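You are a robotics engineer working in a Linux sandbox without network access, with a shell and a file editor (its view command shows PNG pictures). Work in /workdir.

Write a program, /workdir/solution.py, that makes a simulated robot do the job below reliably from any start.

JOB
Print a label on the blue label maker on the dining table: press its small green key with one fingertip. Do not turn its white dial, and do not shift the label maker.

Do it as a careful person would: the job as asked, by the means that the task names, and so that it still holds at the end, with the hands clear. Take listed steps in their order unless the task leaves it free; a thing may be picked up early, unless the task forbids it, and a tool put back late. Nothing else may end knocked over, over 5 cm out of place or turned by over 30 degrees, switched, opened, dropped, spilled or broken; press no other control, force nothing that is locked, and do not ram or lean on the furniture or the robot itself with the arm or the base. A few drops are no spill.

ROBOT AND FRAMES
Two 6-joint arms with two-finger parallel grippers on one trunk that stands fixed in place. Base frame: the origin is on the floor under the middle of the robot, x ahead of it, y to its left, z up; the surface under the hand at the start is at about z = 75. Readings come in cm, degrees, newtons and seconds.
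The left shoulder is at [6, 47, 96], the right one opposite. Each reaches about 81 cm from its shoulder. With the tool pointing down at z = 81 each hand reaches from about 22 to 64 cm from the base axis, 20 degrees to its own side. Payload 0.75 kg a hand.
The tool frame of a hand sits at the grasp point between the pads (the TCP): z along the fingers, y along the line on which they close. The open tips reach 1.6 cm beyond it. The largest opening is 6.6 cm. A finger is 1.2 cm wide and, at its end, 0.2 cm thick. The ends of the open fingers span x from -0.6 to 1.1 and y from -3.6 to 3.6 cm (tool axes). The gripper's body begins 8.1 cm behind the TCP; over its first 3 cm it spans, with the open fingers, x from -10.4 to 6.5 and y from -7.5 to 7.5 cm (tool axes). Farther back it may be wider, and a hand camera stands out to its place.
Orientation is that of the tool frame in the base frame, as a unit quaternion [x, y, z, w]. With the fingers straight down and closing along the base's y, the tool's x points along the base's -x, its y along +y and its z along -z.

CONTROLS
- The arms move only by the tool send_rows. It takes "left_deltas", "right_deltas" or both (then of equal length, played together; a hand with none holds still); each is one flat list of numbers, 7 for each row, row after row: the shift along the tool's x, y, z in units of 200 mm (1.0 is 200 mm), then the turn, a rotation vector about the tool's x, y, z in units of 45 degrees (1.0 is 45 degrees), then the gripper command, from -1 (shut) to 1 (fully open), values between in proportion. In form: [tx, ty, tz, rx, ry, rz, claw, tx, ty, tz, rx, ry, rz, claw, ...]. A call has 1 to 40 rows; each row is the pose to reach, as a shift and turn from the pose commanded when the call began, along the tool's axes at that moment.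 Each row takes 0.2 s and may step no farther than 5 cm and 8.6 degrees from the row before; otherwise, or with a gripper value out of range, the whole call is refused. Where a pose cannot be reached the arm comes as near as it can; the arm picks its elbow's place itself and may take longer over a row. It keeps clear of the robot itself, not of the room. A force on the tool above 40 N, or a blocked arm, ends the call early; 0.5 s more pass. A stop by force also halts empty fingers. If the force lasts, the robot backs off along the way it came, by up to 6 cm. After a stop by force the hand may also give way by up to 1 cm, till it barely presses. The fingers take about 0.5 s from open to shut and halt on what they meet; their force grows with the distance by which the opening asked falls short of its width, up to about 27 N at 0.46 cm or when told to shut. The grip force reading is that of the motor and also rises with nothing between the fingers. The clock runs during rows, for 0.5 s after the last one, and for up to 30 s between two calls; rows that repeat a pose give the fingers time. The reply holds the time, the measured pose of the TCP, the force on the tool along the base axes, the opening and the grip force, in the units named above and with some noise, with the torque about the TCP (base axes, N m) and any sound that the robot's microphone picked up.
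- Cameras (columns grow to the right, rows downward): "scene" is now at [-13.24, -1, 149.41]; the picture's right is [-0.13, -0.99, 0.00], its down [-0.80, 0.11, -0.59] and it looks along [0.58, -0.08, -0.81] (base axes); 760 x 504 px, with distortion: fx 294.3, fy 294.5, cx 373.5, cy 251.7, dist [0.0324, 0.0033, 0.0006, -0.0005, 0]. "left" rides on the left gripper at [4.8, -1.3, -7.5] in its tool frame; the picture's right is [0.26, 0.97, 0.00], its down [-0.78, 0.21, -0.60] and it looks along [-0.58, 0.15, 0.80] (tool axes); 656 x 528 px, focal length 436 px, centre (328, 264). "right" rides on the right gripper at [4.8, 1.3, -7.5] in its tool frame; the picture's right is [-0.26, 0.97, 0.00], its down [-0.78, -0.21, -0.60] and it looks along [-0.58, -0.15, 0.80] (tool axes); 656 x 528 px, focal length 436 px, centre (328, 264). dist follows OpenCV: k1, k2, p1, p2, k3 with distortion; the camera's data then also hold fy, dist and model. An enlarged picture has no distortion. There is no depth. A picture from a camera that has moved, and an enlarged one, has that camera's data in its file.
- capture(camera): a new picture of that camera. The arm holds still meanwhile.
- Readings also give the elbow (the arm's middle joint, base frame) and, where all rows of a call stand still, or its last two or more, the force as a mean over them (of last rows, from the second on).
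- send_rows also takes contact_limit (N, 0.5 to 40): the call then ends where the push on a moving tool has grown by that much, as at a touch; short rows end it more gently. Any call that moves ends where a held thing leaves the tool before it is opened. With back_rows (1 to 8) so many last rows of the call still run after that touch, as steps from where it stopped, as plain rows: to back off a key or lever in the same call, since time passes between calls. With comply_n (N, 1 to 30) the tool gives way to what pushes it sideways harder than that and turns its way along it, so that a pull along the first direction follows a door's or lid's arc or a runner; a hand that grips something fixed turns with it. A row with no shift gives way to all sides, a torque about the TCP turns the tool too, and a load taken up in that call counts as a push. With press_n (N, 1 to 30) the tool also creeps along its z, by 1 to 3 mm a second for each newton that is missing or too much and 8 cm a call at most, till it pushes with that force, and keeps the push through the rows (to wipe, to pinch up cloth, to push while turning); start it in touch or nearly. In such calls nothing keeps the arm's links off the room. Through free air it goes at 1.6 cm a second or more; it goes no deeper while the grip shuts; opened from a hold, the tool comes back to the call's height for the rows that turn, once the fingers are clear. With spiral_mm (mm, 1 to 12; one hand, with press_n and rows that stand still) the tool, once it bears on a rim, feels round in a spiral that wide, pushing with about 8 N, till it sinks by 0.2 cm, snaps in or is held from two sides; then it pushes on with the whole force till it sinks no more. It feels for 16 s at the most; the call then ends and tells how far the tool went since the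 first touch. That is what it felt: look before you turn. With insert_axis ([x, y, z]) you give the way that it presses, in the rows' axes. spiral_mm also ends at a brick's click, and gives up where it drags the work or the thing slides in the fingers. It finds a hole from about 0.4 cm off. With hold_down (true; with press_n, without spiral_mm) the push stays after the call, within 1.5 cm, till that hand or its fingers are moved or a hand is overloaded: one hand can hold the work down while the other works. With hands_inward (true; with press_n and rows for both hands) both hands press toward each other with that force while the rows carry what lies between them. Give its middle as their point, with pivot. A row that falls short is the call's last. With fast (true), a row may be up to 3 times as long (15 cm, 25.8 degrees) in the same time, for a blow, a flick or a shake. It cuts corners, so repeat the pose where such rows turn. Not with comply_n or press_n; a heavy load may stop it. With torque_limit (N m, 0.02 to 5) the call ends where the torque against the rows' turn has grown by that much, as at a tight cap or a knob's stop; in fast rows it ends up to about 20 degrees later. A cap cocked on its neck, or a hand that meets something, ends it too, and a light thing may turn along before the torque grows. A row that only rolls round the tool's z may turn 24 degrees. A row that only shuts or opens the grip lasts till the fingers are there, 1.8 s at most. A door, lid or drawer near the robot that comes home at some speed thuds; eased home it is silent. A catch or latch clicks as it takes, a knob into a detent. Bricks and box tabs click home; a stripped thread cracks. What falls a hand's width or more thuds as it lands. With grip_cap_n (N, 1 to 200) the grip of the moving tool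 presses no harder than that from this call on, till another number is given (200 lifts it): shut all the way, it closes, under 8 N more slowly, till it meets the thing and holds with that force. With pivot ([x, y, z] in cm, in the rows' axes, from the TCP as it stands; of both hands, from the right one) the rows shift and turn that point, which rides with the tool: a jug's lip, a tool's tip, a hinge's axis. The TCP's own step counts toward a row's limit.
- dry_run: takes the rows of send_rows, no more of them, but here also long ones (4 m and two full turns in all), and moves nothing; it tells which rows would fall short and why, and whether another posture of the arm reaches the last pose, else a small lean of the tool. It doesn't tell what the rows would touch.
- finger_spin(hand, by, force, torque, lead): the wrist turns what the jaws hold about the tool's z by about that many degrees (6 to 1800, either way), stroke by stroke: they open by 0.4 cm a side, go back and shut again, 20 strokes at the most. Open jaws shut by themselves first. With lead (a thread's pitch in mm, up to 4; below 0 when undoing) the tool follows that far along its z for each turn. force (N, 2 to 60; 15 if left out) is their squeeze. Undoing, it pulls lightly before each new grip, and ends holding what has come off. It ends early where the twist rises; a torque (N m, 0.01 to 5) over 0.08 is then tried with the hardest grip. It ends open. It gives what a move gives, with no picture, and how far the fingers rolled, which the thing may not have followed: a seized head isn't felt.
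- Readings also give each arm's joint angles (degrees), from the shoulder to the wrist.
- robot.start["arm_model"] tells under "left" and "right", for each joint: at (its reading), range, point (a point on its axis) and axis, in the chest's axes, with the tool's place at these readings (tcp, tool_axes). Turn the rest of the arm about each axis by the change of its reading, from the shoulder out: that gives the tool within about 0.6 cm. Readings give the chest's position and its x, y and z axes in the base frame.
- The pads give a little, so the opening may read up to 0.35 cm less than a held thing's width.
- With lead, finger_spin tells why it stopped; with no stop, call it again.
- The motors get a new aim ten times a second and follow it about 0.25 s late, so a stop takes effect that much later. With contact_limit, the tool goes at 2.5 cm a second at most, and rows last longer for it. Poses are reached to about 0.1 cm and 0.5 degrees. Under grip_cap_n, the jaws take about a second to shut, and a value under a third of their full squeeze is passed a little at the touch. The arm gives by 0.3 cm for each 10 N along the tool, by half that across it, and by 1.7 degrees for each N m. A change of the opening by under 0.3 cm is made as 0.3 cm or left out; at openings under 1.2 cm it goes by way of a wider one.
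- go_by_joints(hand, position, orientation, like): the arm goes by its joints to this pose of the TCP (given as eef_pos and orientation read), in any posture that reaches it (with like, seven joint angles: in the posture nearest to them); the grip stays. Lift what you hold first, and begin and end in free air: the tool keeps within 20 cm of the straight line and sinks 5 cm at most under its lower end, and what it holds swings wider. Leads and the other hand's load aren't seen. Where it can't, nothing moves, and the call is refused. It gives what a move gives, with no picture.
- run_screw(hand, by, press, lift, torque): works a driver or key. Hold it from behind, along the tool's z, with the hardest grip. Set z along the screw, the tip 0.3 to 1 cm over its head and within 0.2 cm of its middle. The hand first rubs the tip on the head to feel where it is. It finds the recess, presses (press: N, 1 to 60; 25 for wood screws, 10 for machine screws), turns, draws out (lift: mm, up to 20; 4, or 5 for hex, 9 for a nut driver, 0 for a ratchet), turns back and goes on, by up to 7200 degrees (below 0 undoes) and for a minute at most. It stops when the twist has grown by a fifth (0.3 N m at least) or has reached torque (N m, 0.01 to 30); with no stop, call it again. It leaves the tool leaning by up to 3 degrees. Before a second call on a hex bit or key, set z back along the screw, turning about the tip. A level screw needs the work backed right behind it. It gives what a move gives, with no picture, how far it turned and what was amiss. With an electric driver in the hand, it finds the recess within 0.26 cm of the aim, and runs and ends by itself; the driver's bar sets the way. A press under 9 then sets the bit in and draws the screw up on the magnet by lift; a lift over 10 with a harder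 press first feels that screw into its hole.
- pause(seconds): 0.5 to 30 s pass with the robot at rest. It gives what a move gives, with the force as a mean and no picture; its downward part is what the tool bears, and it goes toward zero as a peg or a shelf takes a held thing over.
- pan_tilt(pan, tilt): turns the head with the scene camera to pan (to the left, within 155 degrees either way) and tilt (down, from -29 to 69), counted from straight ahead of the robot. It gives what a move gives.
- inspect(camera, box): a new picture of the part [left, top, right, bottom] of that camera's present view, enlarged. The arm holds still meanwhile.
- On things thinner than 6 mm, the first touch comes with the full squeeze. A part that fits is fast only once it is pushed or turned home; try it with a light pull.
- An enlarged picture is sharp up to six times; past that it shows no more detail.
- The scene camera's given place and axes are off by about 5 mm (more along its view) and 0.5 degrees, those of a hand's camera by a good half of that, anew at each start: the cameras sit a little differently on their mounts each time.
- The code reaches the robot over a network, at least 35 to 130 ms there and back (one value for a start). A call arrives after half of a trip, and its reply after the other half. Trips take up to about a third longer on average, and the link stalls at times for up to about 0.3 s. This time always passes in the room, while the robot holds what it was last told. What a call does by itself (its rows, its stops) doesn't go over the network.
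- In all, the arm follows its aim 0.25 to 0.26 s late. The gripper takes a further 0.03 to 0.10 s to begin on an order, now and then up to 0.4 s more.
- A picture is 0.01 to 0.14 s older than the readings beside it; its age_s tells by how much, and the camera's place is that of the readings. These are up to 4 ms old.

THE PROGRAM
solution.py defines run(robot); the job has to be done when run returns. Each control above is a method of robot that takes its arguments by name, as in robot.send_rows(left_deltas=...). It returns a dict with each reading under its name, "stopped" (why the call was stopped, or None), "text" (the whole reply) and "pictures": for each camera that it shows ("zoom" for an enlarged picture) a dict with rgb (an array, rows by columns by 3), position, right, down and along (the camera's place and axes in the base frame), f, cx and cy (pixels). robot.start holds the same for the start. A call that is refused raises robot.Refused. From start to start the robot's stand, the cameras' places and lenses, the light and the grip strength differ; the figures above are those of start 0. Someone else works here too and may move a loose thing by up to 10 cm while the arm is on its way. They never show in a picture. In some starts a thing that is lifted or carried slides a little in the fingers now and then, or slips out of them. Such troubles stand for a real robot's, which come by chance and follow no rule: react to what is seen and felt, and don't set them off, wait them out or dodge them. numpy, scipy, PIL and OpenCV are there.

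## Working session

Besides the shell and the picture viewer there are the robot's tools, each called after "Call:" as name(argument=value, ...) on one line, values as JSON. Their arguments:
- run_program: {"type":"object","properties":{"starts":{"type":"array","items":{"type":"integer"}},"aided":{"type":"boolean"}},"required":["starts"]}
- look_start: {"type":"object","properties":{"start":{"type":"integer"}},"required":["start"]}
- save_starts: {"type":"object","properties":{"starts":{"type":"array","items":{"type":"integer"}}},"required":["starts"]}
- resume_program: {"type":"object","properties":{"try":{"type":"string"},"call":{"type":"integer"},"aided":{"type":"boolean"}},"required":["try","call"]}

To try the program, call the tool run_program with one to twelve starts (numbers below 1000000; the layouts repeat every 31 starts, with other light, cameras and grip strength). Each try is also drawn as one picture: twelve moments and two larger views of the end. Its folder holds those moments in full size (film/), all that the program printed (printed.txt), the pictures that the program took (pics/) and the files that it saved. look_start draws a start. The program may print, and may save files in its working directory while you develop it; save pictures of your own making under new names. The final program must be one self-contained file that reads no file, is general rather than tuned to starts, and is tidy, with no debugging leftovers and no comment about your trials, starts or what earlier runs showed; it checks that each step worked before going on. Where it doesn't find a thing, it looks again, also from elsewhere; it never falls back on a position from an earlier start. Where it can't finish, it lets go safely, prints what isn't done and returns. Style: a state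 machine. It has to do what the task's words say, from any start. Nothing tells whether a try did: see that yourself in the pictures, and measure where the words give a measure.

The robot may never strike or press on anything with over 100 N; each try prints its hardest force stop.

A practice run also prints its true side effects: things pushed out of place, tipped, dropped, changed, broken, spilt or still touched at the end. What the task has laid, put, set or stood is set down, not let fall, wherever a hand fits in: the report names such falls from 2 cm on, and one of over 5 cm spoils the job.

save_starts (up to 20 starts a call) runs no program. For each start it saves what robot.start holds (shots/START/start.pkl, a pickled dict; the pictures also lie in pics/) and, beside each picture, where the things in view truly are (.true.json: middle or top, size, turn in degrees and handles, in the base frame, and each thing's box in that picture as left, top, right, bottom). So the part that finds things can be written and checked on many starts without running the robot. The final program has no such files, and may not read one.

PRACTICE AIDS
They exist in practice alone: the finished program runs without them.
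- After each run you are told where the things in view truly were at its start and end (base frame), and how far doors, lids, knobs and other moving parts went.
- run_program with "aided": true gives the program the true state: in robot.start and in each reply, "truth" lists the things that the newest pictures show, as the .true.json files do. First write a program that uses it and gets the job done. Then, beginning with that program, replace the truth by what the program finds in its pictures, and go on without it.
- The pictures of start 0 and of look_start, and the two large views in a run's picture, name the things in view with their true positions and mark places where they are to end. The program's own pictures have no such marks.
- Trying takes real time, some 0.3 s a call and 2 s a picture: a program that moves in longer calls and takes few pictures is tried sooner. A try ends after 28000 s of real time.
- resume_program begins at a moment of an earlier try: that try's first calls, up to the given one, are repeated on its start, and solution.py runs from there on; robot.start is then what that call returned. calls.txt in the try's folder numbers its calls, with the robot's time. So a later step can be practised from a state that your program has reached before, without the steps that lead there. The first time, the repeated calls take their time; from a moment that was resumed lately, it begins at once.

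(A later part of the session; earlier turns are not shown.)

View /workdir/m_scene.png

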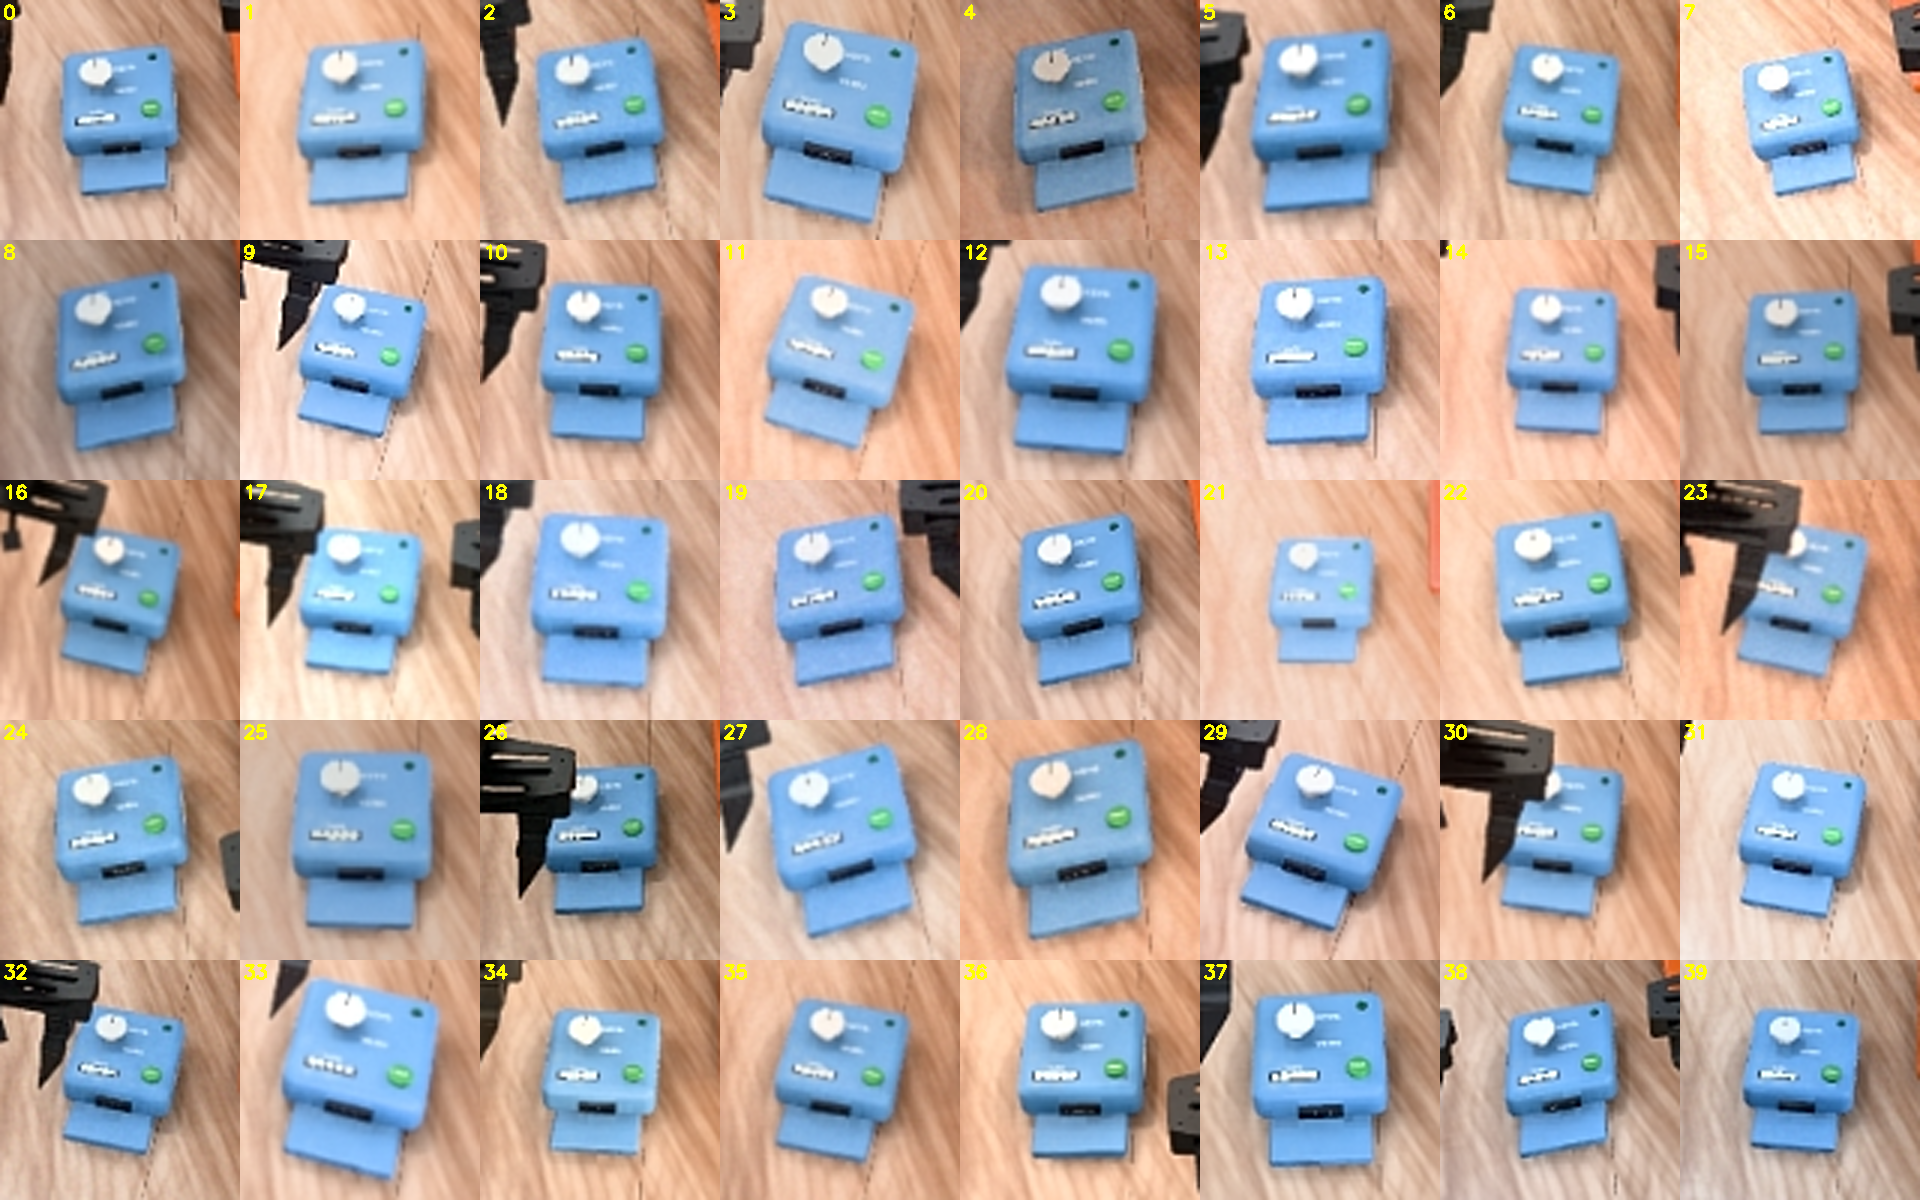

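View /workdir/m_left.png

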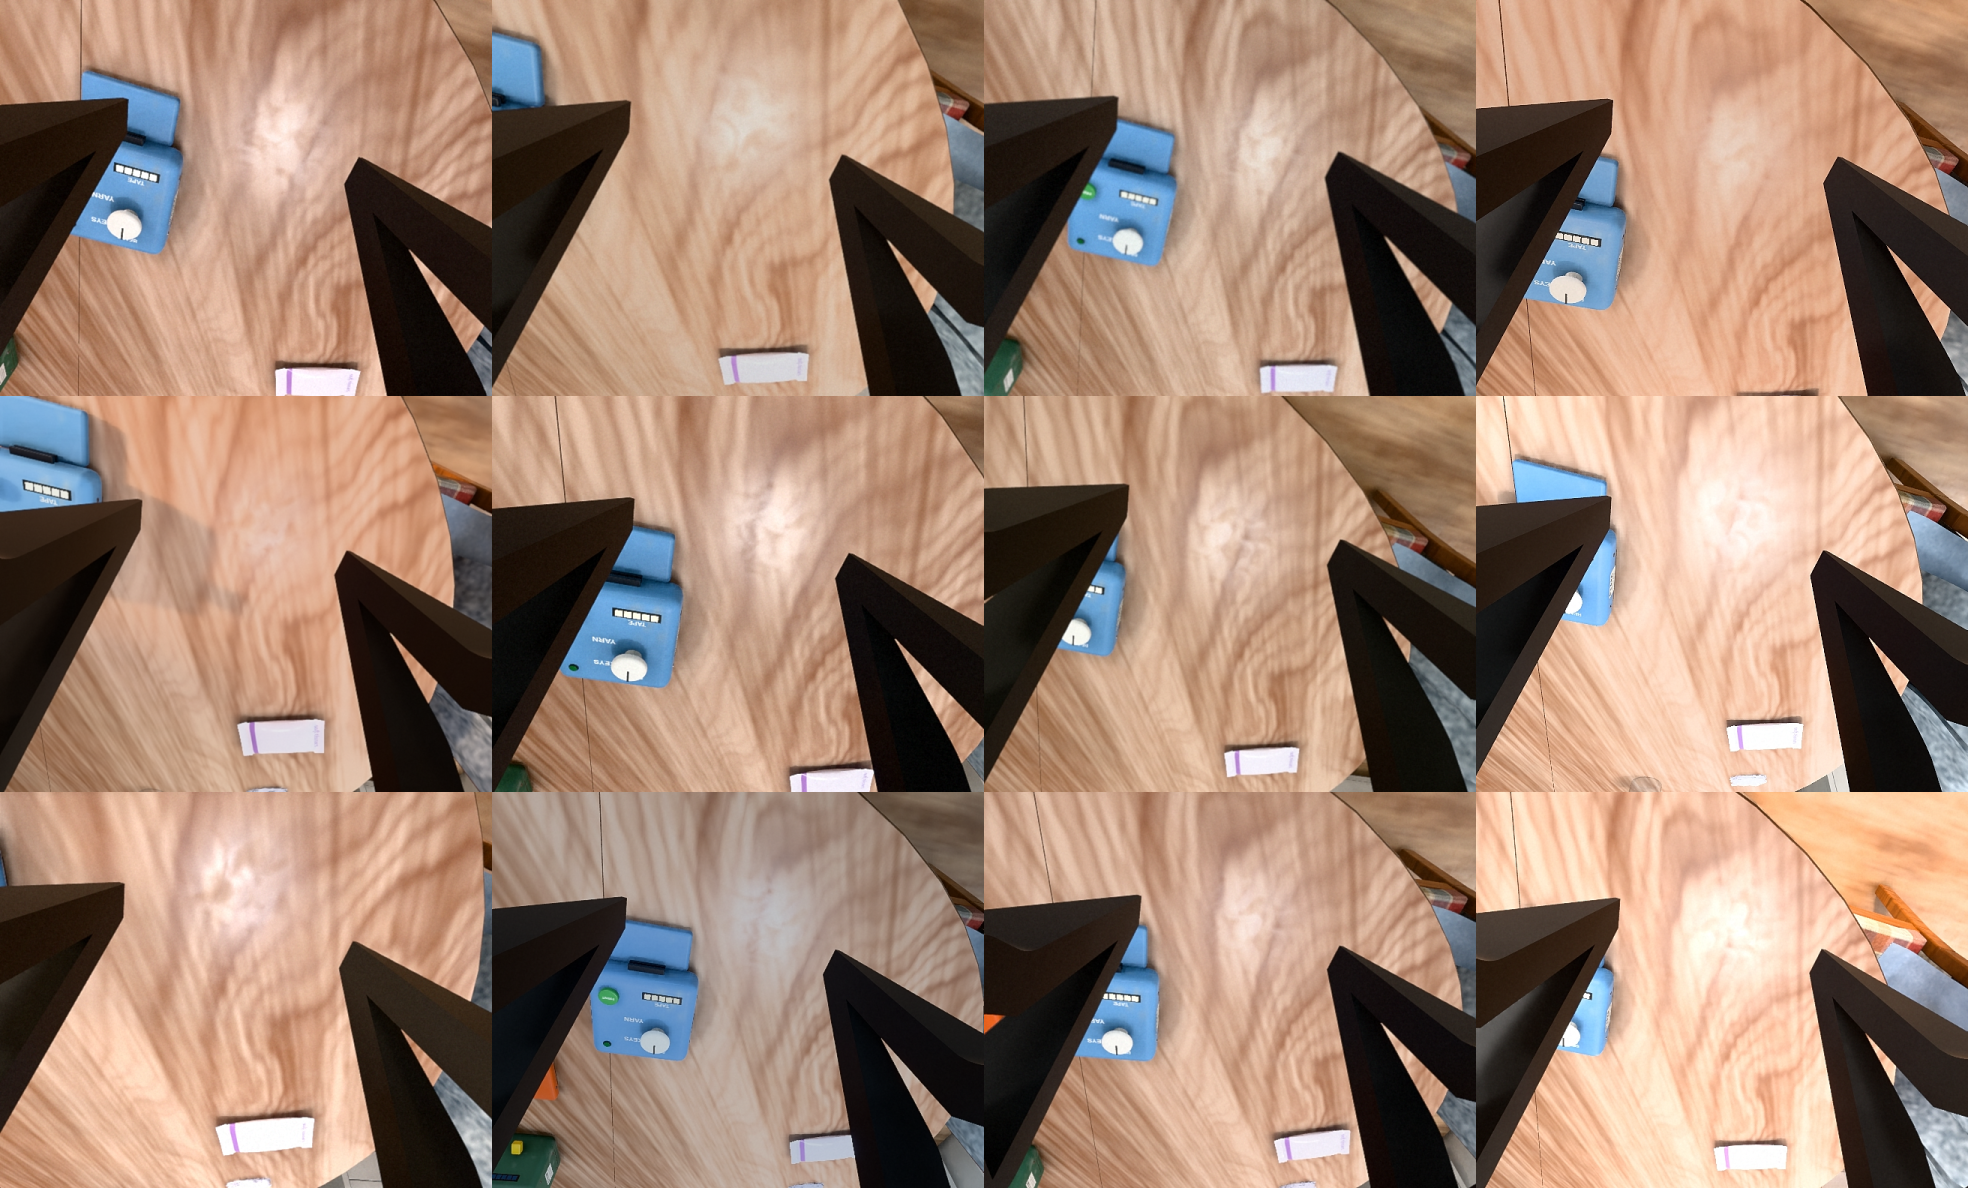

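View /workdir/m_full.png

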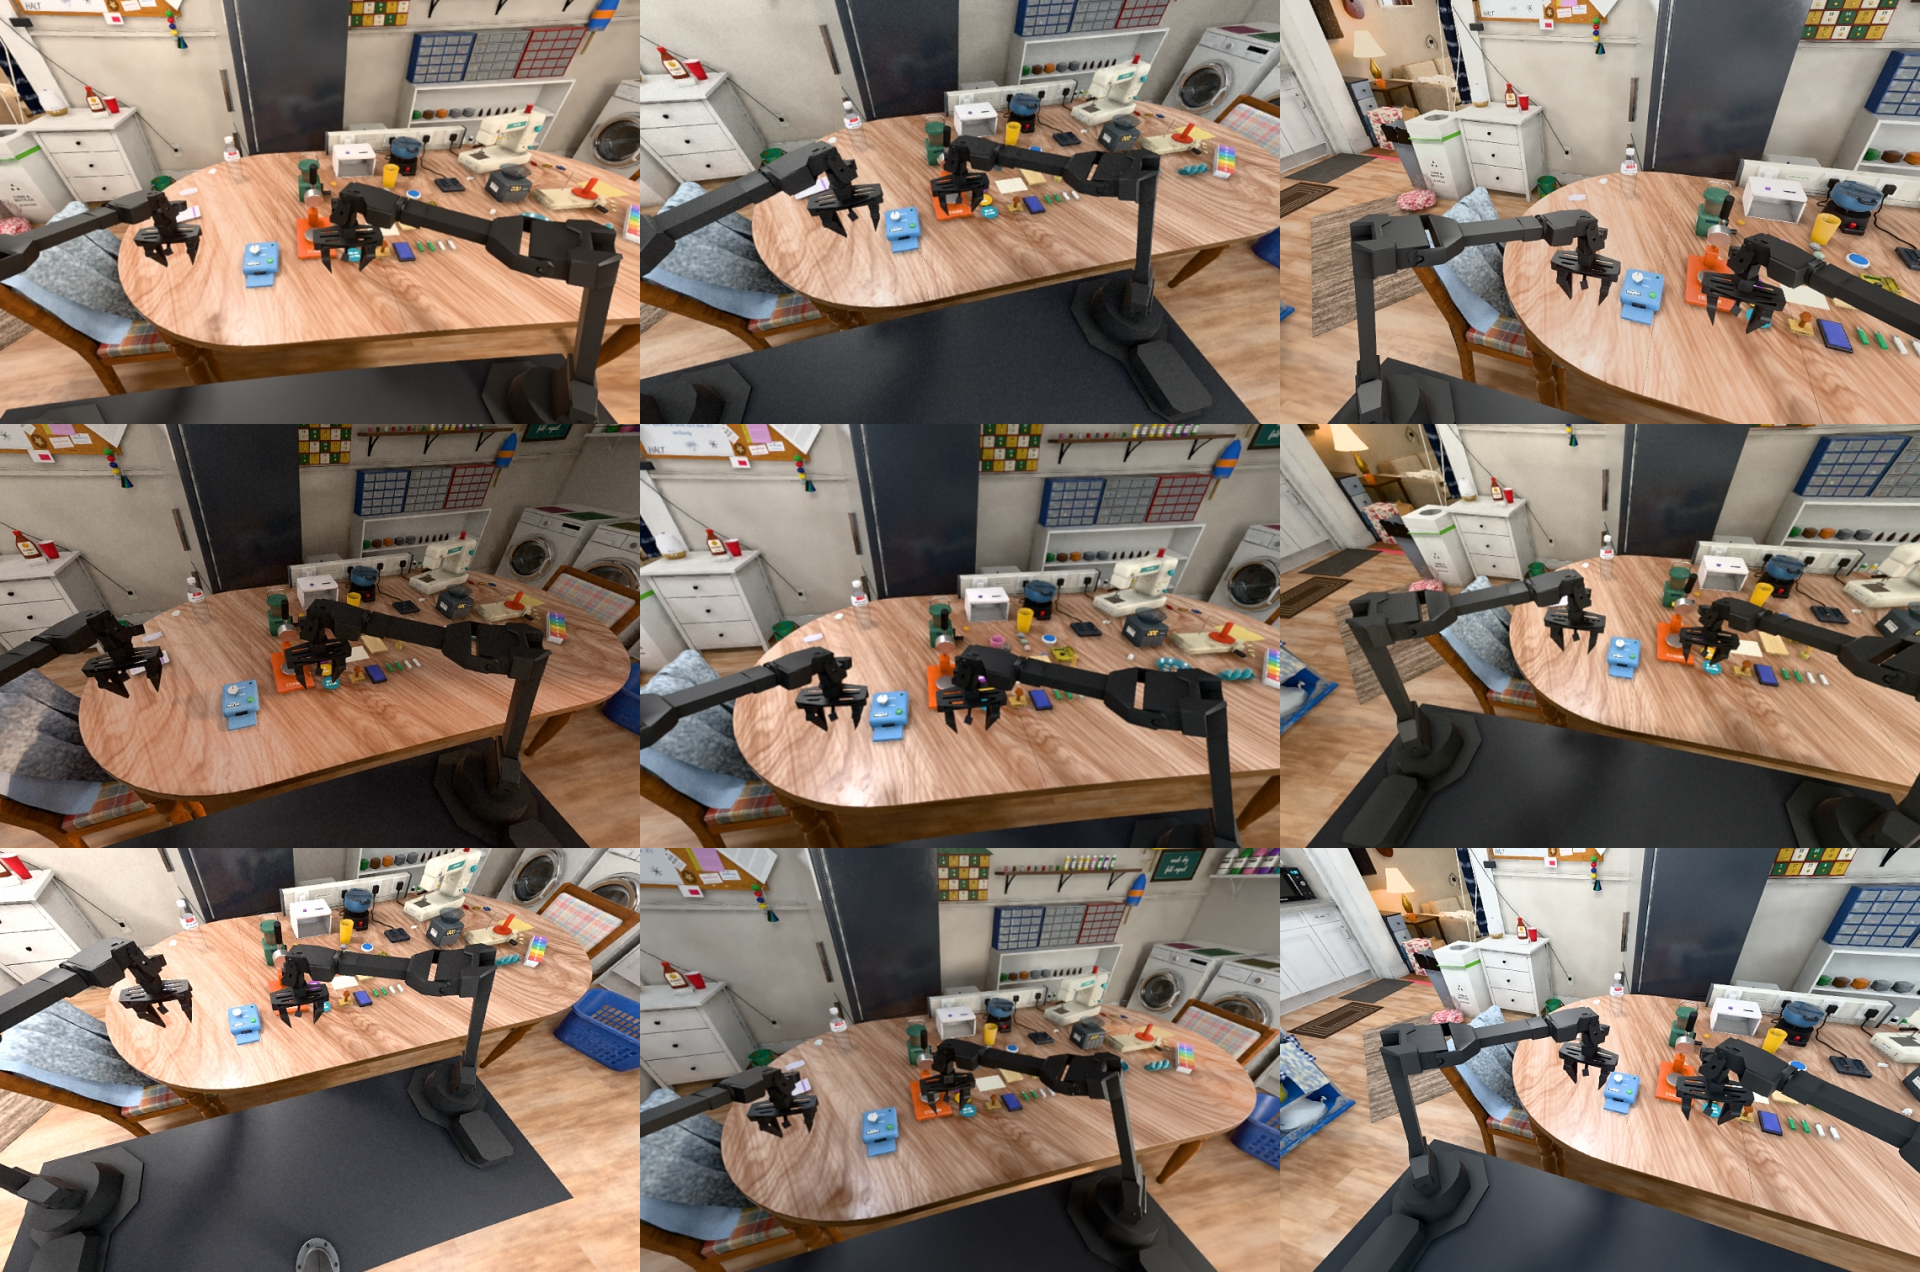

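```bash
cd /workdir; cat > solution.py <<'E'
import numpy as np
from scipy.spatial.transform import Rotation as Rot

def pose(r,h): return np.array(r[h+'_eef_pos'],float), Rot.from_quat(r[h+'_orientation'])
def rows(r,h,p,R,step=3.0,grip=1.0):
    p0,R0=pose(r,h); d=R0.inv().apply(p-p0); w=(R0.inv()*R).as_rotvec(degrees=True)
    n=int(max(1,np.ceil(np.linalg.norm(d)/step),np.ceil(np.linalg.norm(w)/6)))
    return [float(v) for i in range(1,n+1) for v in (*(d*i/n/20),*(w*i/n/45),grip)]
def orient(az,tilt):
    return Rot.from_euler('z',az,degrees=True)*Rot.from_euler('y',180-tilt,degrees=True)
def run(robot):
    r=robot.start
    T={t['name']:t for t in r['truth']} if isinstance(r['truth'],list) else None
    print(r['truth'])
    key=np.array(T['label maker print button']['centre'])
    def go(h,p,R,step=3.0,**k):
        nonlocal r
        r=robot.send_rows(**{h+'_deltas':rows(r,h,np.array(p,float),R,step)},**k)
        print('go',h,np.round(p,2),'->',r[h+'_eef_pos'],r[h+'_force'],r['stopped'],list(r.get('pictures',{})))
    p,R=pose(r,'right'); go('right',[30,-26,100],R)
    print(r['text'])
    az=np.degrees(np.arctan2(key[1]-47,key[0]-6)); u=np.array([np.cos(np.radians(az)),np.sin(np.radians(az)),0])
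    go('left',key-10*u+[0,0,14],orient(az,0))
    robot.capture(camera='left')
    robot.inspect(camera='left',box=[200,130,460,340])
    R=orient(az,22); tip=np.array([0.6,3.4,1.6])
    for hgt in (8,3):
        go('left',key+[0,0,hgt]-R.apply(tip),R)
        robot.capture(camera='left')
    print(r['text'])
    go('left',key+[0,0,1.0]-R.apply(tip),R)
    p,R=pose(r,'left')
    for i in range(16):
        d=R.inv().apply([0,0,-0.1])/20
        r=robot.send_rows(left_deltas=[*d,0,0,0,1]*3)
        p1,R1=pose(r,'left')
        print(i,np.round(p1+R1.apply(tip),2),r['left_force'],r['left_ft_torque'],r['left_finger_gap'],r['stopped'],[l for l in r['text'].split('\n') if not l.startswith(('left','right','chest','head'))],[t['now'] for t in r.get('truth',[]) if 'button' in t['name']])
        if i in(5,8,11): robot.capture(camera='left')
        if abs(r['left_force'][2])>14: break
    robot.capture(camera='left')
    go('left',key+[0,0,4]-R.apply(tip),R)
    print(r['text'])
    robot.capture(camera='left')
    go('left',key-10*u+[0,0,14],orient(az,0))
    for i in range(3):
        c=robot.capture(camera='left'); print(c['clock'],c.get('truth')); print(robot.pause(seconds=2)['text'][-200:])
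    robot.capture(camera='scene')
E
```

```text
(no output)
```

Call:
run_program(starts=[0], aided=true)

```text
start 0: the program crashed; ended at 30 s after 33 calls; force stops 0; side effects: none; picture: runs/003_start0/film.png
truly, at the start (base frame, cm): label maker print button middle [51.5, 4.5, 79.4], slid to -0.0 (shut 0.0, open 0.3); label word dial middle [56.5, 10.0, 80.3], turned to 0.0 degrees (shut 0.0, open 120.0); label maker middle [53.0, 8.0, 77.0], turned -90.0 degrees; badge press lever middle [68.9, -12.0, 95.2], turned to -0.0 degrees (shut 0.0, open 78.0); badge blank middle [55.0, -25.5, 75.4], turned -90.0 degrees; badge press middle [66.0, -12.0, 79.1], turned -90.0 degrees; rubber stamp middle [55.0, -36.0, 78.1], turned -90.0 degrees; badge blank middle [62.2, -25.5, 75.4], turned -90.0 degrees
truly, at the end (base frame, cm): label maker print button middle [51.3, 4.6, 79.4], slid to -0.0 (shut 0.0, open 0.3); label word dial middle [56.4, 10.1, 80.3], turned to 0.0 degrees (shut 0.0, open 120.0); label maker middle [52.9, 8.1, 77.0], turned -91.0 degrees; badge press lever middle [68.9, -12.0, 95.2], turned to -0.0 degrees (shut 0.0, open 78.0); badge blank middle [55.0, -25.5, 75.4], turned -90.0 degrees; rubber stamp middle [55.0, -36.0, 78.1], turned -90.0 degrees; badge press middle [66.0, -12.0, 79.1], turned -90.0 degrees; ink pad middle [55.0, -44.0, 75.7], turned 0.0 degrees; badge blank middle [62.2, -25.5, 75.4], turned -90.0 degrees; rechargeable battery middle [57.0, -51.0, 75.7], turned 90.0 degrees
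truly, parts that move: label maker print button slides from 0 (shut) to 3 (open) mm: -0 at the start, -0 to 3 on the way, -0 at the end; label word dial turns from 0 (shut) to 120 (open) degrees: 0 at the start, 0 to 0 on the way, 0 at the end; badge press lever turns from 0 (shut) to 78 (open) degrees: -0 at the start, -0 to -0 on the way, -0 at the end; crank lantern switch turns from 0 (shut) to 44 (open) degrees: -0 at the start, -0 to -0 on the way, -0 at the end
9  4.58 79.67] [5.6, -4.3, 4.8] [0.27, 0.31, 0.01] 6.6 None ['clock: 13.4'] [0.02]
5 [51.4   4.57 79.67] [0.8, 0.9, 5.9] [0.24, 0.28, 0.04] 6.6 None ['clock: 14.6'] [0.02]
6 [51.4   4.56 79.66] [0.3, 0.7, 5.7] [0.3, 0.3, 0.01] 6.6 None ['clock: 15.9'] [0.04]
7 [51.42  4.58 79.55] [3.0, -3.1, 5.3] [0.33, 0.27, 0.05] 6.6 None ['clock: 17.1'] [0.15]
8 [51.43  4.55 79.55] [1.5, -1.7, 7.0] [0.32, 0.28, 0.02] 6.6 None ['clock: 18.2'] [0.14]
9 [51.43  4.53 79.48] [0.1, 0.4, 6.5] [0.33, 0.29, 0.05] 6.6 None ['clock: 19.5', 'heard: click'] [0.22]
10 [51.44  4.52 79.43] [-0.5, 0.6, 7.1] [0.32, 0.27, 0.07] 6.6 None ['clock: 20.7'] [0.28]
11 [51.45  4.52 79.38] [4.6, -4.3, 7.6] [0.4, 0.25, 0.09] 6.6 None ['clock: 22.1'] [0.3]
12 [51.49  4.49 79.35] [5.4, -6.3, 9.3] [0.48, 0.21, 0.16] 6.6 None ['clock: 23.3'] [0.3]
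13 [51.49  4.48 79.36] [1.9, -2.8, 9.7] [0.48, 0.17, 0.13] 6.6 None ['clock: 24.5'] [0.3]
14 [51.5   4.48 79.39] [1.2, -0.6, 10.5] [0.48, 0.19, 0.08] 6.6 None ['clock: 25.7'] [0.3]
15 [51.51  4.44 79.38] [5.3, -4.8, 10.3] [0.49, 0.15, 0.16] 6.6 None ['clock: 26.9'] [0.3]
go left [49.15  2.04 85.1 ] -> [48.36, 2.67, 81.39] [-0.7, 1.3, -6.6] None []
clock: 27.9
left_eef_pos: [48.36, 2.67, 81.39]
left_orientation: [0.36, 0.918, -0.059, 0.153]
left_force: [-0.7, 1.3, -6.6]
left_ft_torque: [-0.21, -0.21, -0.02]
left_finger_gap: 6.6
left_grip_force: 0.1
left_joint angles: [46.7, 49.9, 0.0, 60.6, -1.8, 50.7, 4.8]
left_elbow: [24.3, 27.5, 110.82]
right_eef_pos: [29.89, -25.81, 99.73]
right_orientation: [0.0, 1.0, -0.009, -0.009]
right_force: [7.9, 9.3, 2.1]
right_ft_torque: [-0.26, 0.23, -0.05]
right_finger_gap: 6.6
right_grip_force: 0.1
right_joint angles: [41.6, -5.2, 0.0, 108.1, 0.0, 78.6, 41.5]
right_elbow: [8.39, -44.91, 126.38]
left joints allow a turn about the tool's z of: [180.0, -170.0]
chest position: [0.01, -0.01, 96.0]
chest axes: [[1.0, 0.0, 0.0], [0.0, 1.0, 0.0], [0.0, 0.0, 1.0]]
head pan, tilt: [-7.7, 53.9]
go left [44.19 11.33 93.4 ] -> [44.22, 11.1, 93.4] [0.3, -1.0, -6.8] None []
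Traceback (most recent call last):
  File "solution.py", line 46, in run
    c=robot.capture(camera='left'); print(c['clock'],c.get('truth')); print(robot.pause(seconds=2)['text'][-200:])
                                          ~^^^^^^^^^
KeyError: 'clock'
```

```bash
cd /workdir/runs/003_start0; cut -c1-260 printed.txt | grep -v -E '^(chest|head|right_(ft|fin|grip|joint|elbow|ori))' | head -70; ls pics; cat calls.txt | cut -c1-120 | head -40
```

```text
[{'name': 'label maker print button', 'centre': [51.5, 4.5, 79.4], 'moves': 'slides', 'axis': [0.0, 0.0, -1.0], 'now': -0.0, 'shut_open': [0.0, 0.3]}, {'name': 'label word dial', 'centre': [56.5, 10.0, 80.3], 'handles': [[56.5, 10.0, 80.6]], 'moves': 'turns', 
go right [ 30 -26 100] -> [29.93, -25.72, 99.76] [10.5, 9.6, 2.4] None []
clock: 1.8
left_eef_pos: [37.66, 18.28, 98.78]
left_orientation: [0.0, 1.0, 0.004, -0.003]
left_force: [-2.5, 3.2, -2.3]
left_ft_torque: [-0.2, -0.16, -0.01]
left_finger_gap: 6.6
left_grip_force: 0.1
left_joint angles: [42.2, 14.7, 0.0, 84.5, 0.0, 81.5, 42.2]
left_elbow: [15.88, 38.01, 123.5]
right_eef_pos: [29.93, -25.72, 99.76]
right_force: [10.5, 9.6, 2.4]
right joints allow a turn about the tool's z of: [130.0, -210.0]
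go left [44.19 11.33 93.4 ] -> [44.1, 11.51, 93.83] [-15.9, 15.3, -4.2] None []
go left [49.15  2.04 89.11] -> [49.07, 1.95, 88.89] [-14.5, 15.1, -0.2] None []
go left [49.15  2.04 84.11] -> [49.57, 1.62, 84.8] [2.4, -2.4, 4.9] None []
clock: 6.7
left_eef_pos: [49.57, 1.62, 84.8]
left_orientation: [0.362, 0.91, -0.074, 0.186]
left_force: [2.4, -2.4, 4.9]
left_ft_torque: [0.22, 0.31, 0.02]
left_finger_gap: 6.6
left_grip_force: 0.1
left_joint angles: [46.6, 48.1, 0.0, 58.2, -1.7, 50.7, 4.0]
left_elbow: [24.09, 27.91, 111.59]
right_eef_pos: [29.89, -25.8, 99.73]
right_force: [9.4, 9.8, 2.5]
left joints allow a turn about the tool's z of: [180.0, -170.0]
go left [49.15  2.04 82.11] -> [49.21, 2.01, 82.13] [2.9, -1.2, 5.3] None []
0 [51.51  4.51 80.17] [3.2, -2.9, 5.3] [0.23, 0.35, 0.02] 6.6 None ['clock: 8.7'] [-0.0]
1 [51.5   4.48 80.11] [2.7, -2.8, 5.9] [0.26, 0.27, 0.03] 6.6 None ['clock: 9.9'] [-0.0]
2 [51.52  4.51 80.01] [2.8, -3.2, 4.9] [0.23, 0.33, 0.02] 6.6 None ['clock: 11.1'] [-0.0]
3 [51.38  4.59 79.77] [3.2, -2.2, 5.1] [0.24, 0.3, -0.01] 6.6 None ['clock: 12.2'] [-0.0]
4 [51.39  4.58 79.67] [5.6, -4.3, 4.8] [0.27, 0.31, 0.01] 6.6 None ['clock: 13.4'] [0.02]
5 [51.4   4.57 79.67] [0.8, 0.9, 5.9] [0.24, 0.28, 0.04] 6.6 None ['clock: 14.6'] [0.02]
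6 [51.4   4.56 79.66] [0.3, 0.7, 5.7] [0.3, 0.3, 0.01] 6.6 None ['clock: 15.9'] [0.04]
7 [51.42  4.58 79.55] [3.0, -3.1, 5.3] [0.33, 0.27, 0.05] 6.6 None ['clock: 17.1'] [0.15]
8 [51.43  4.55 79.55] [1.5, -1.7, 7.0] [0.32, 0.28, 0.02] 6.6 None ['clock: 18.2'] [0.14]
9 [51.43  4.53 79.48] [0.1, 0.4, 6.5] [0.33, 0.29, 0.05] 6.6 None ['clock: 19.5', 'heard: click'] [0.22]
10 [51.44  4.52 79.43] [-0.5, 0.6, 7.1] [0.32, 0.27, 0.07] 6.6 None ['clock: 20.7'] [0.28]
11 [51.45  4.52 79.38] [4.6, -4.3, 7.6] [0.4, 0.25, 0.09] 6.6 None ['clock: 22.1'] [0.3]
12 [51.49  4.49 79.35] [5.4, -6.3, 9.3] [0.48, 0.21, 0.16] 6.6 None ['clock: 23.3'] [0.3]
13 [51.49  4.48 79.36] [1.9, -2.8, 9.7] [0.48, 0.17, 0.13] 6.6 None ['clock: 24.5'] [0.3]
14 [51.5   4.48 79.39] [1.2, -0.6, 10.5] [0.48, 0.19, 0.08] 6.6 None ['clock: 25.7'] [0.3]
15 [51.51  4.44 79.38] [5.3, -4.8, 10.3] [0.49, 0.15, 0.16] 6.6 None ['clock: 26.9'] [0.3]
go left [49.15  2.04 85.1 ] -> [48.36, 2.67, 81.39] [-0.7, 1.3, -6.6] None []
clock: 27.9
left_eef_pos: [48.36, 2.67, 81.39]
left_orientation: [0.36, 0.918, -0.059, 0.153]
left_force: [-0.7, 1.3, -6.6]
left_ft_torque: [-0.21, -0.21, -0.02]
left_finger_gap: 6.6
left_grip_force: 0.1
left_joint angles: [46.7, 49.9, 0.0, 60.6, -1.8, 50.7, 4.8]
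left_elbow: [24.3, 27.5, 110.82]
right_eef_pos: [29.89, -25.81, 99.73]
right_force: [7.9, 9.3, 2.1]
left joints allow a turn about the tool's z of: [180.0, -170.0]
go left [44.19 11.33 93.4 ] -> [44.22, 11.1, 93.4] [0.3, -1.0, -6.8] None []
Traceback (most recent call last):
  File "solution.py", line 46, in run
    c=robot.capture(camera='left'); print(c['clock'],c.get('truth')); print(robot.pause(seconds=2)['text'][-200:])
                                          ~^^^^^^^^^
KeyError: 'clock'
000_left.json
000_left.png
000_right.json
000_right.png
000_scene.json
000_scene.png
003_left.json
003_left.png
004_zoom.json
004_zoom.png
007_left.json
007_left.png
009_left.json
009_left.png
018_left.json
018_left.png
023_left.json
023_left.png
027_left.json
027_left.png
033_left.json
033_left.png
036_left.json
036_left.png
038_left.json
038_left.png
1 1.8 s send_rows
2 4.0 s send_rows
3 4.1 s capture
4 4.2 s inspect
5 5.6 s send_rows
6 5.7 s capture
7 6.7 s send_rows
8 6.7 s capture
9 7.5 s send_rows
10 8.7 s send_rows
11 9.9 s send_rows
12 11.1 s send_rows
13 12.2 s send_rows
14 13.4 s send_rows
15 14.6 s send_rows
16 14.7 s capture
17 15.9 s send_rows
18 17.1 s send_rows
19 18.2 s send_rows
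20 18.3 s capture
21 19.5 s send_rows
22 20.7 s send_rows
23 22.1 s send_rows
24 22.1 s capture
25 23.3 s send_rows
26 24.5 s send_rows
27 25.7 s send_rows
28 26.9 s send_rows
29 26.9 s capture
30 27.9 s send_rows
31 28.0 s capture
32 29.8 s send_rows
33 29.9 s capture
```

View /workdir/runs/003_start0/film.png

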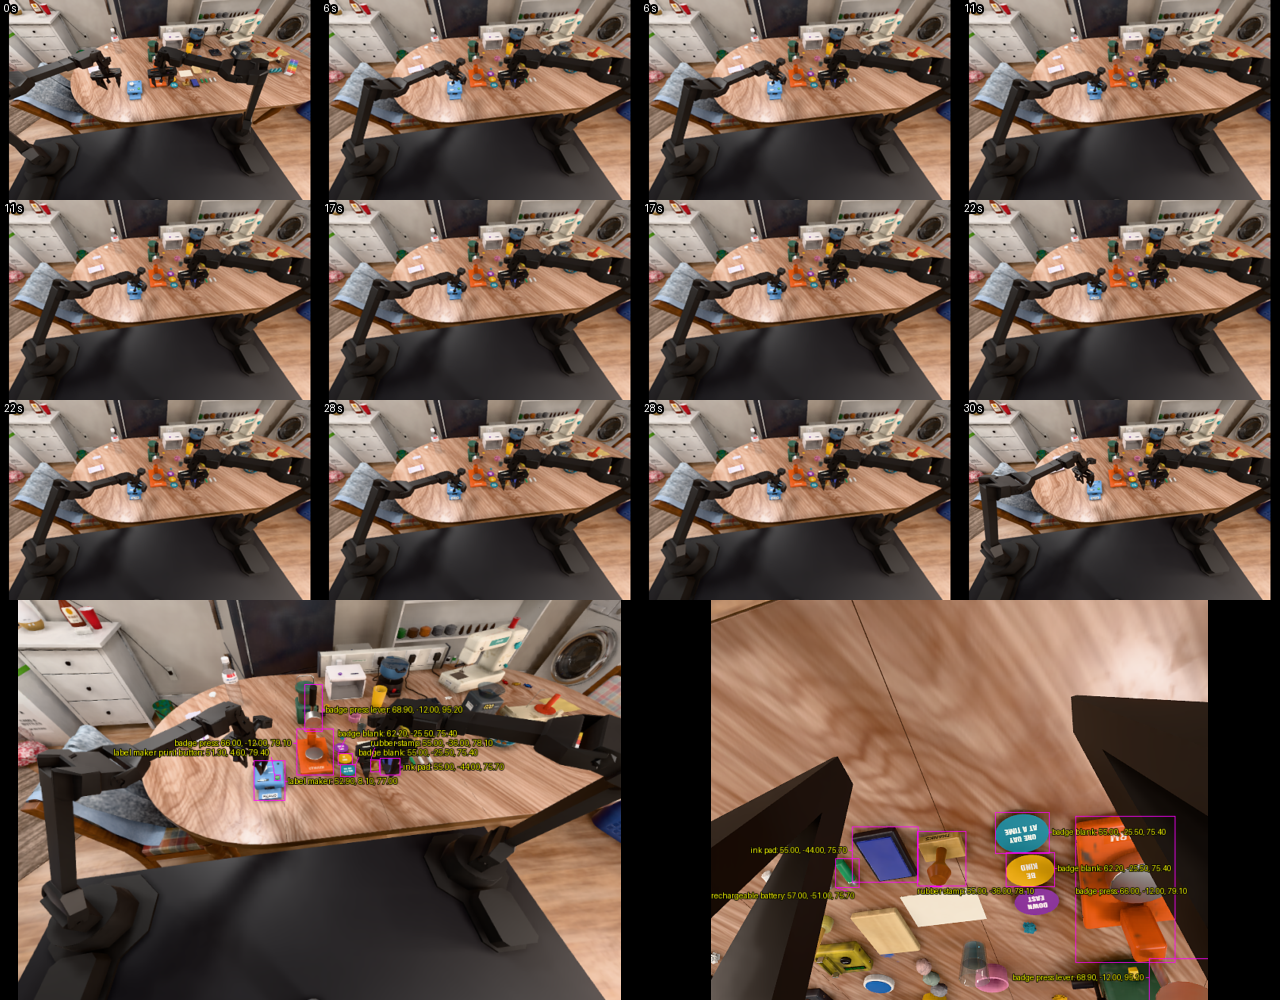

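```bash
cd /workdir; cat > tile.py <<'E'
import sys,cv2,numpy as np
out,cols,w=sys.argv[1],int(sys.argv[2]),int(sys.argv[3]); fs=sys.argv[4:]
h=int(w*528/656); T=[]
for f in fs:
    im=cv2.resize(cv2.imread(f),(w,h),interpolation=cv2.INTER_AREA); cv2.putText(im,f.replace('runs/','').replace('pics/',''),(3,14),0,.45,(0,0,255),1); T.append(im)
while len(T)%cols: T.append(np.zeros_like(T[0]))
cv2.imwrite(out,np.vstack([np.hstack(T[i:i+cols]) for i in range(0,len(T),cols)]))
E
P=runs/003_start0/pics; python tile.py t.png 3 656 $P/003_left.png $P/004_zoom.png $P/007_left.png $P/009_left.png $P/018_left.png $P/027_left.png $P/033_left.png $P/036_left.png $P/038_left.png
```

```text
(no output)
```

View /workdir/t.png

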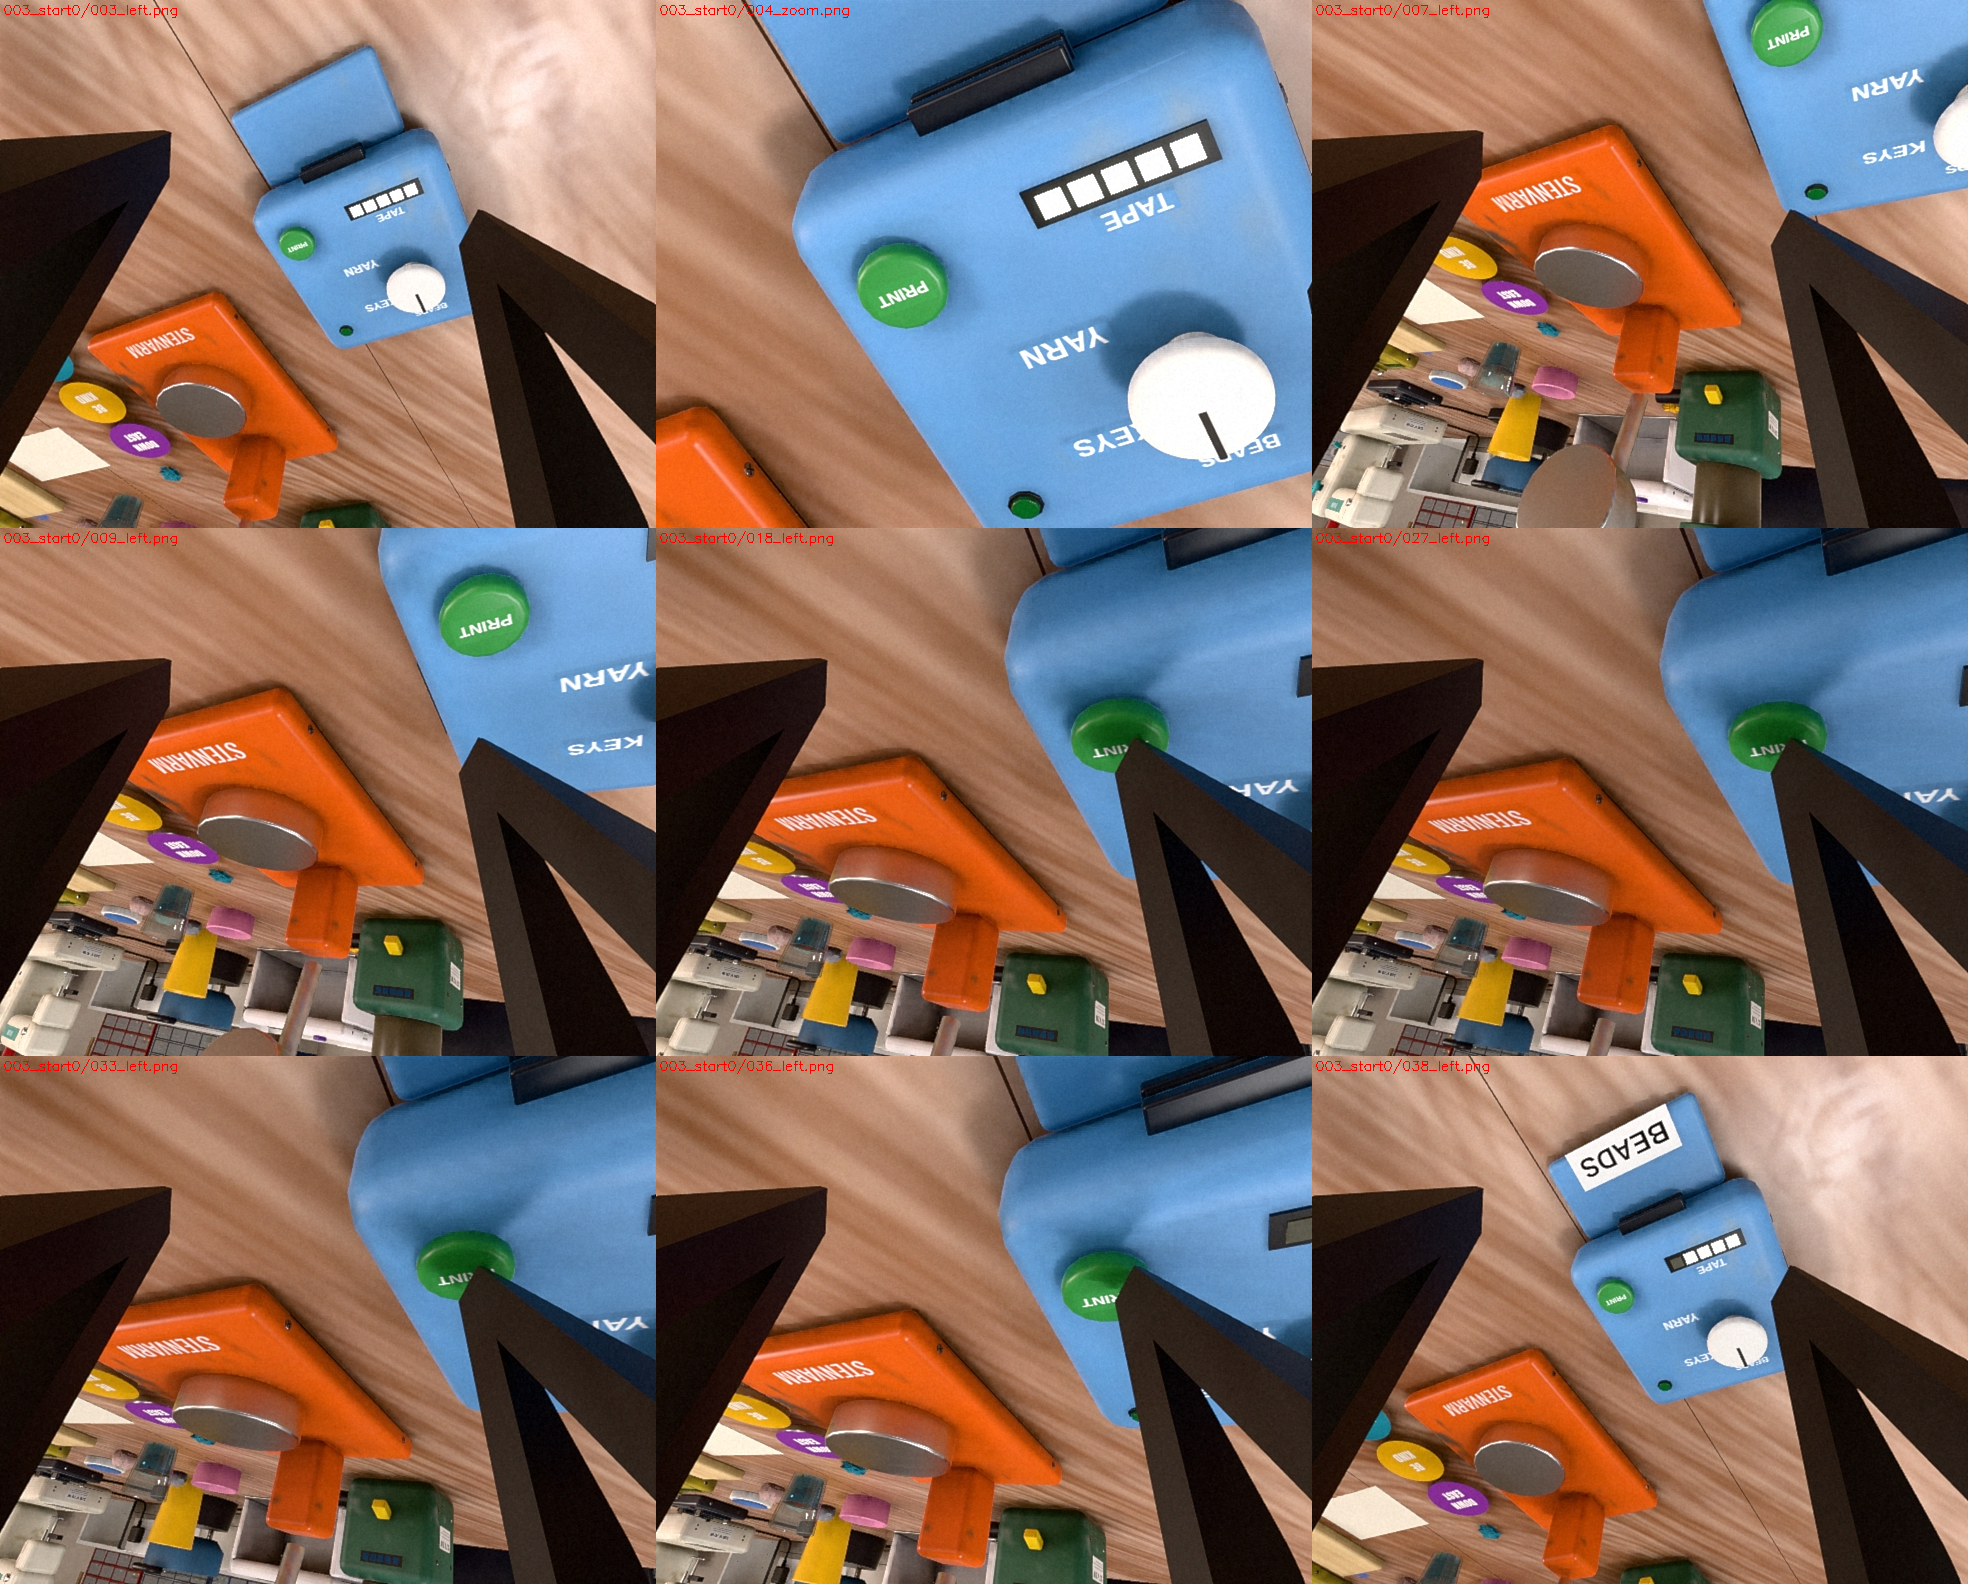

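```bash
cd /workdir; cat > solution.py <<'E'
import numpy as np
from scipy.spatial.transform import Rotation as Rot

def pose(r,h): return np.array(r[h+'_eef_pos'],float), Rot.from_quat(r[h+'_orientation'])
def orient(az,tilt):
    return Rot.from_euler('z',az,degrees=True)*Rot.from_euler('y',180-tilt,degrees=True)
def run(robot):
    r=robot.start
    T={t['name']:t for t in r['truth']}
    key=np.array(T['label maker print button']['centre'])
    cmd={h:pose(r,h) for h in('left','right')}
    tip=np.array([0.6,3.4,1.6])
    def rep(tag,h='left'):
        p,R=pose(r,h); pc,Rc=cmd[h]
        print(tag,r['clock'],'tip',np.round(p+R.apply(tip)-key,2),'err',np.round(p+R.apply(tip)-pc-Rc.apply(tip),2),'deg',np.round(np.degrees((R*Rc.inv()).magnitude()),1),r[h+'_force'],r['stopped'],[l for l in r['text'].split('\n') if not l.startswith(('left','right','chest','head','clock'))],[(t.get('now'),t['centre']) for t in r.get('truth',[]) if 'button' in t['name']])
    def go(h,p,R,step=3.0,hold=0,**k):
        nonlocal r
        p=np.array(p,float); p0,R0=cmd[h]; d=R0.inv().apply(p-p0); w=(R0.inv()*R).as_rotvec(degrees=True)
        n=int(max(1,np.ceil(np.linalg.norm(d)/step-1e-6),np.ceil(np.linalg.norm(w)/6)))
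        rows=[float(v) for i in list(range(1,n+1))+[n]*hold for v in (*(d*i/n/20),*(w*i/n/45),1)]
        r=robot.send_rows(**{h+'_deltas':rows},**k); cmd[h]=(p,R); rep('go',h)
    def wait(n):
        nonlocal r
        for i in range(n):
            r=robot.pause(seconds=0.5); rep('  wait')
    go('right',[30,-26,100],cmd['right'][1])
    az=np.degrees(np.arctan2(key[1]-47,key[0]-6)); u=np.array([np.cos(np.radians(az)),np.sin(np.radians(az)),0])
    go('left',key-10*u+[0,0,14],orient(az,0)); wait(2)
    robot.capture(camera='left')
    for tilt in (22,35):
        print('tilt',tilt)
        R=orient(az,tilt)
        at=lambda h: key+[0,0,h]-R.apply(tip)
        go('left',at(8),R); wait(3)
        go('left',at(3),R); wait(3)
        go('left',at(7),R); wait(3)
        go('left',at(3),R,step=0.5); wait(2)
        go('left',at(2),R,step=0.25); wait(2)
        go('left',at(3),R,step=0.25); wait(2)
        go('left',at(8),R,step=0.5); wait(2)
        go('left',at(2),R,step=0.5,contact_limit=3); wait(2)
        cmd['left']=pose(r,'left')
E
```

```text
(no output)
```

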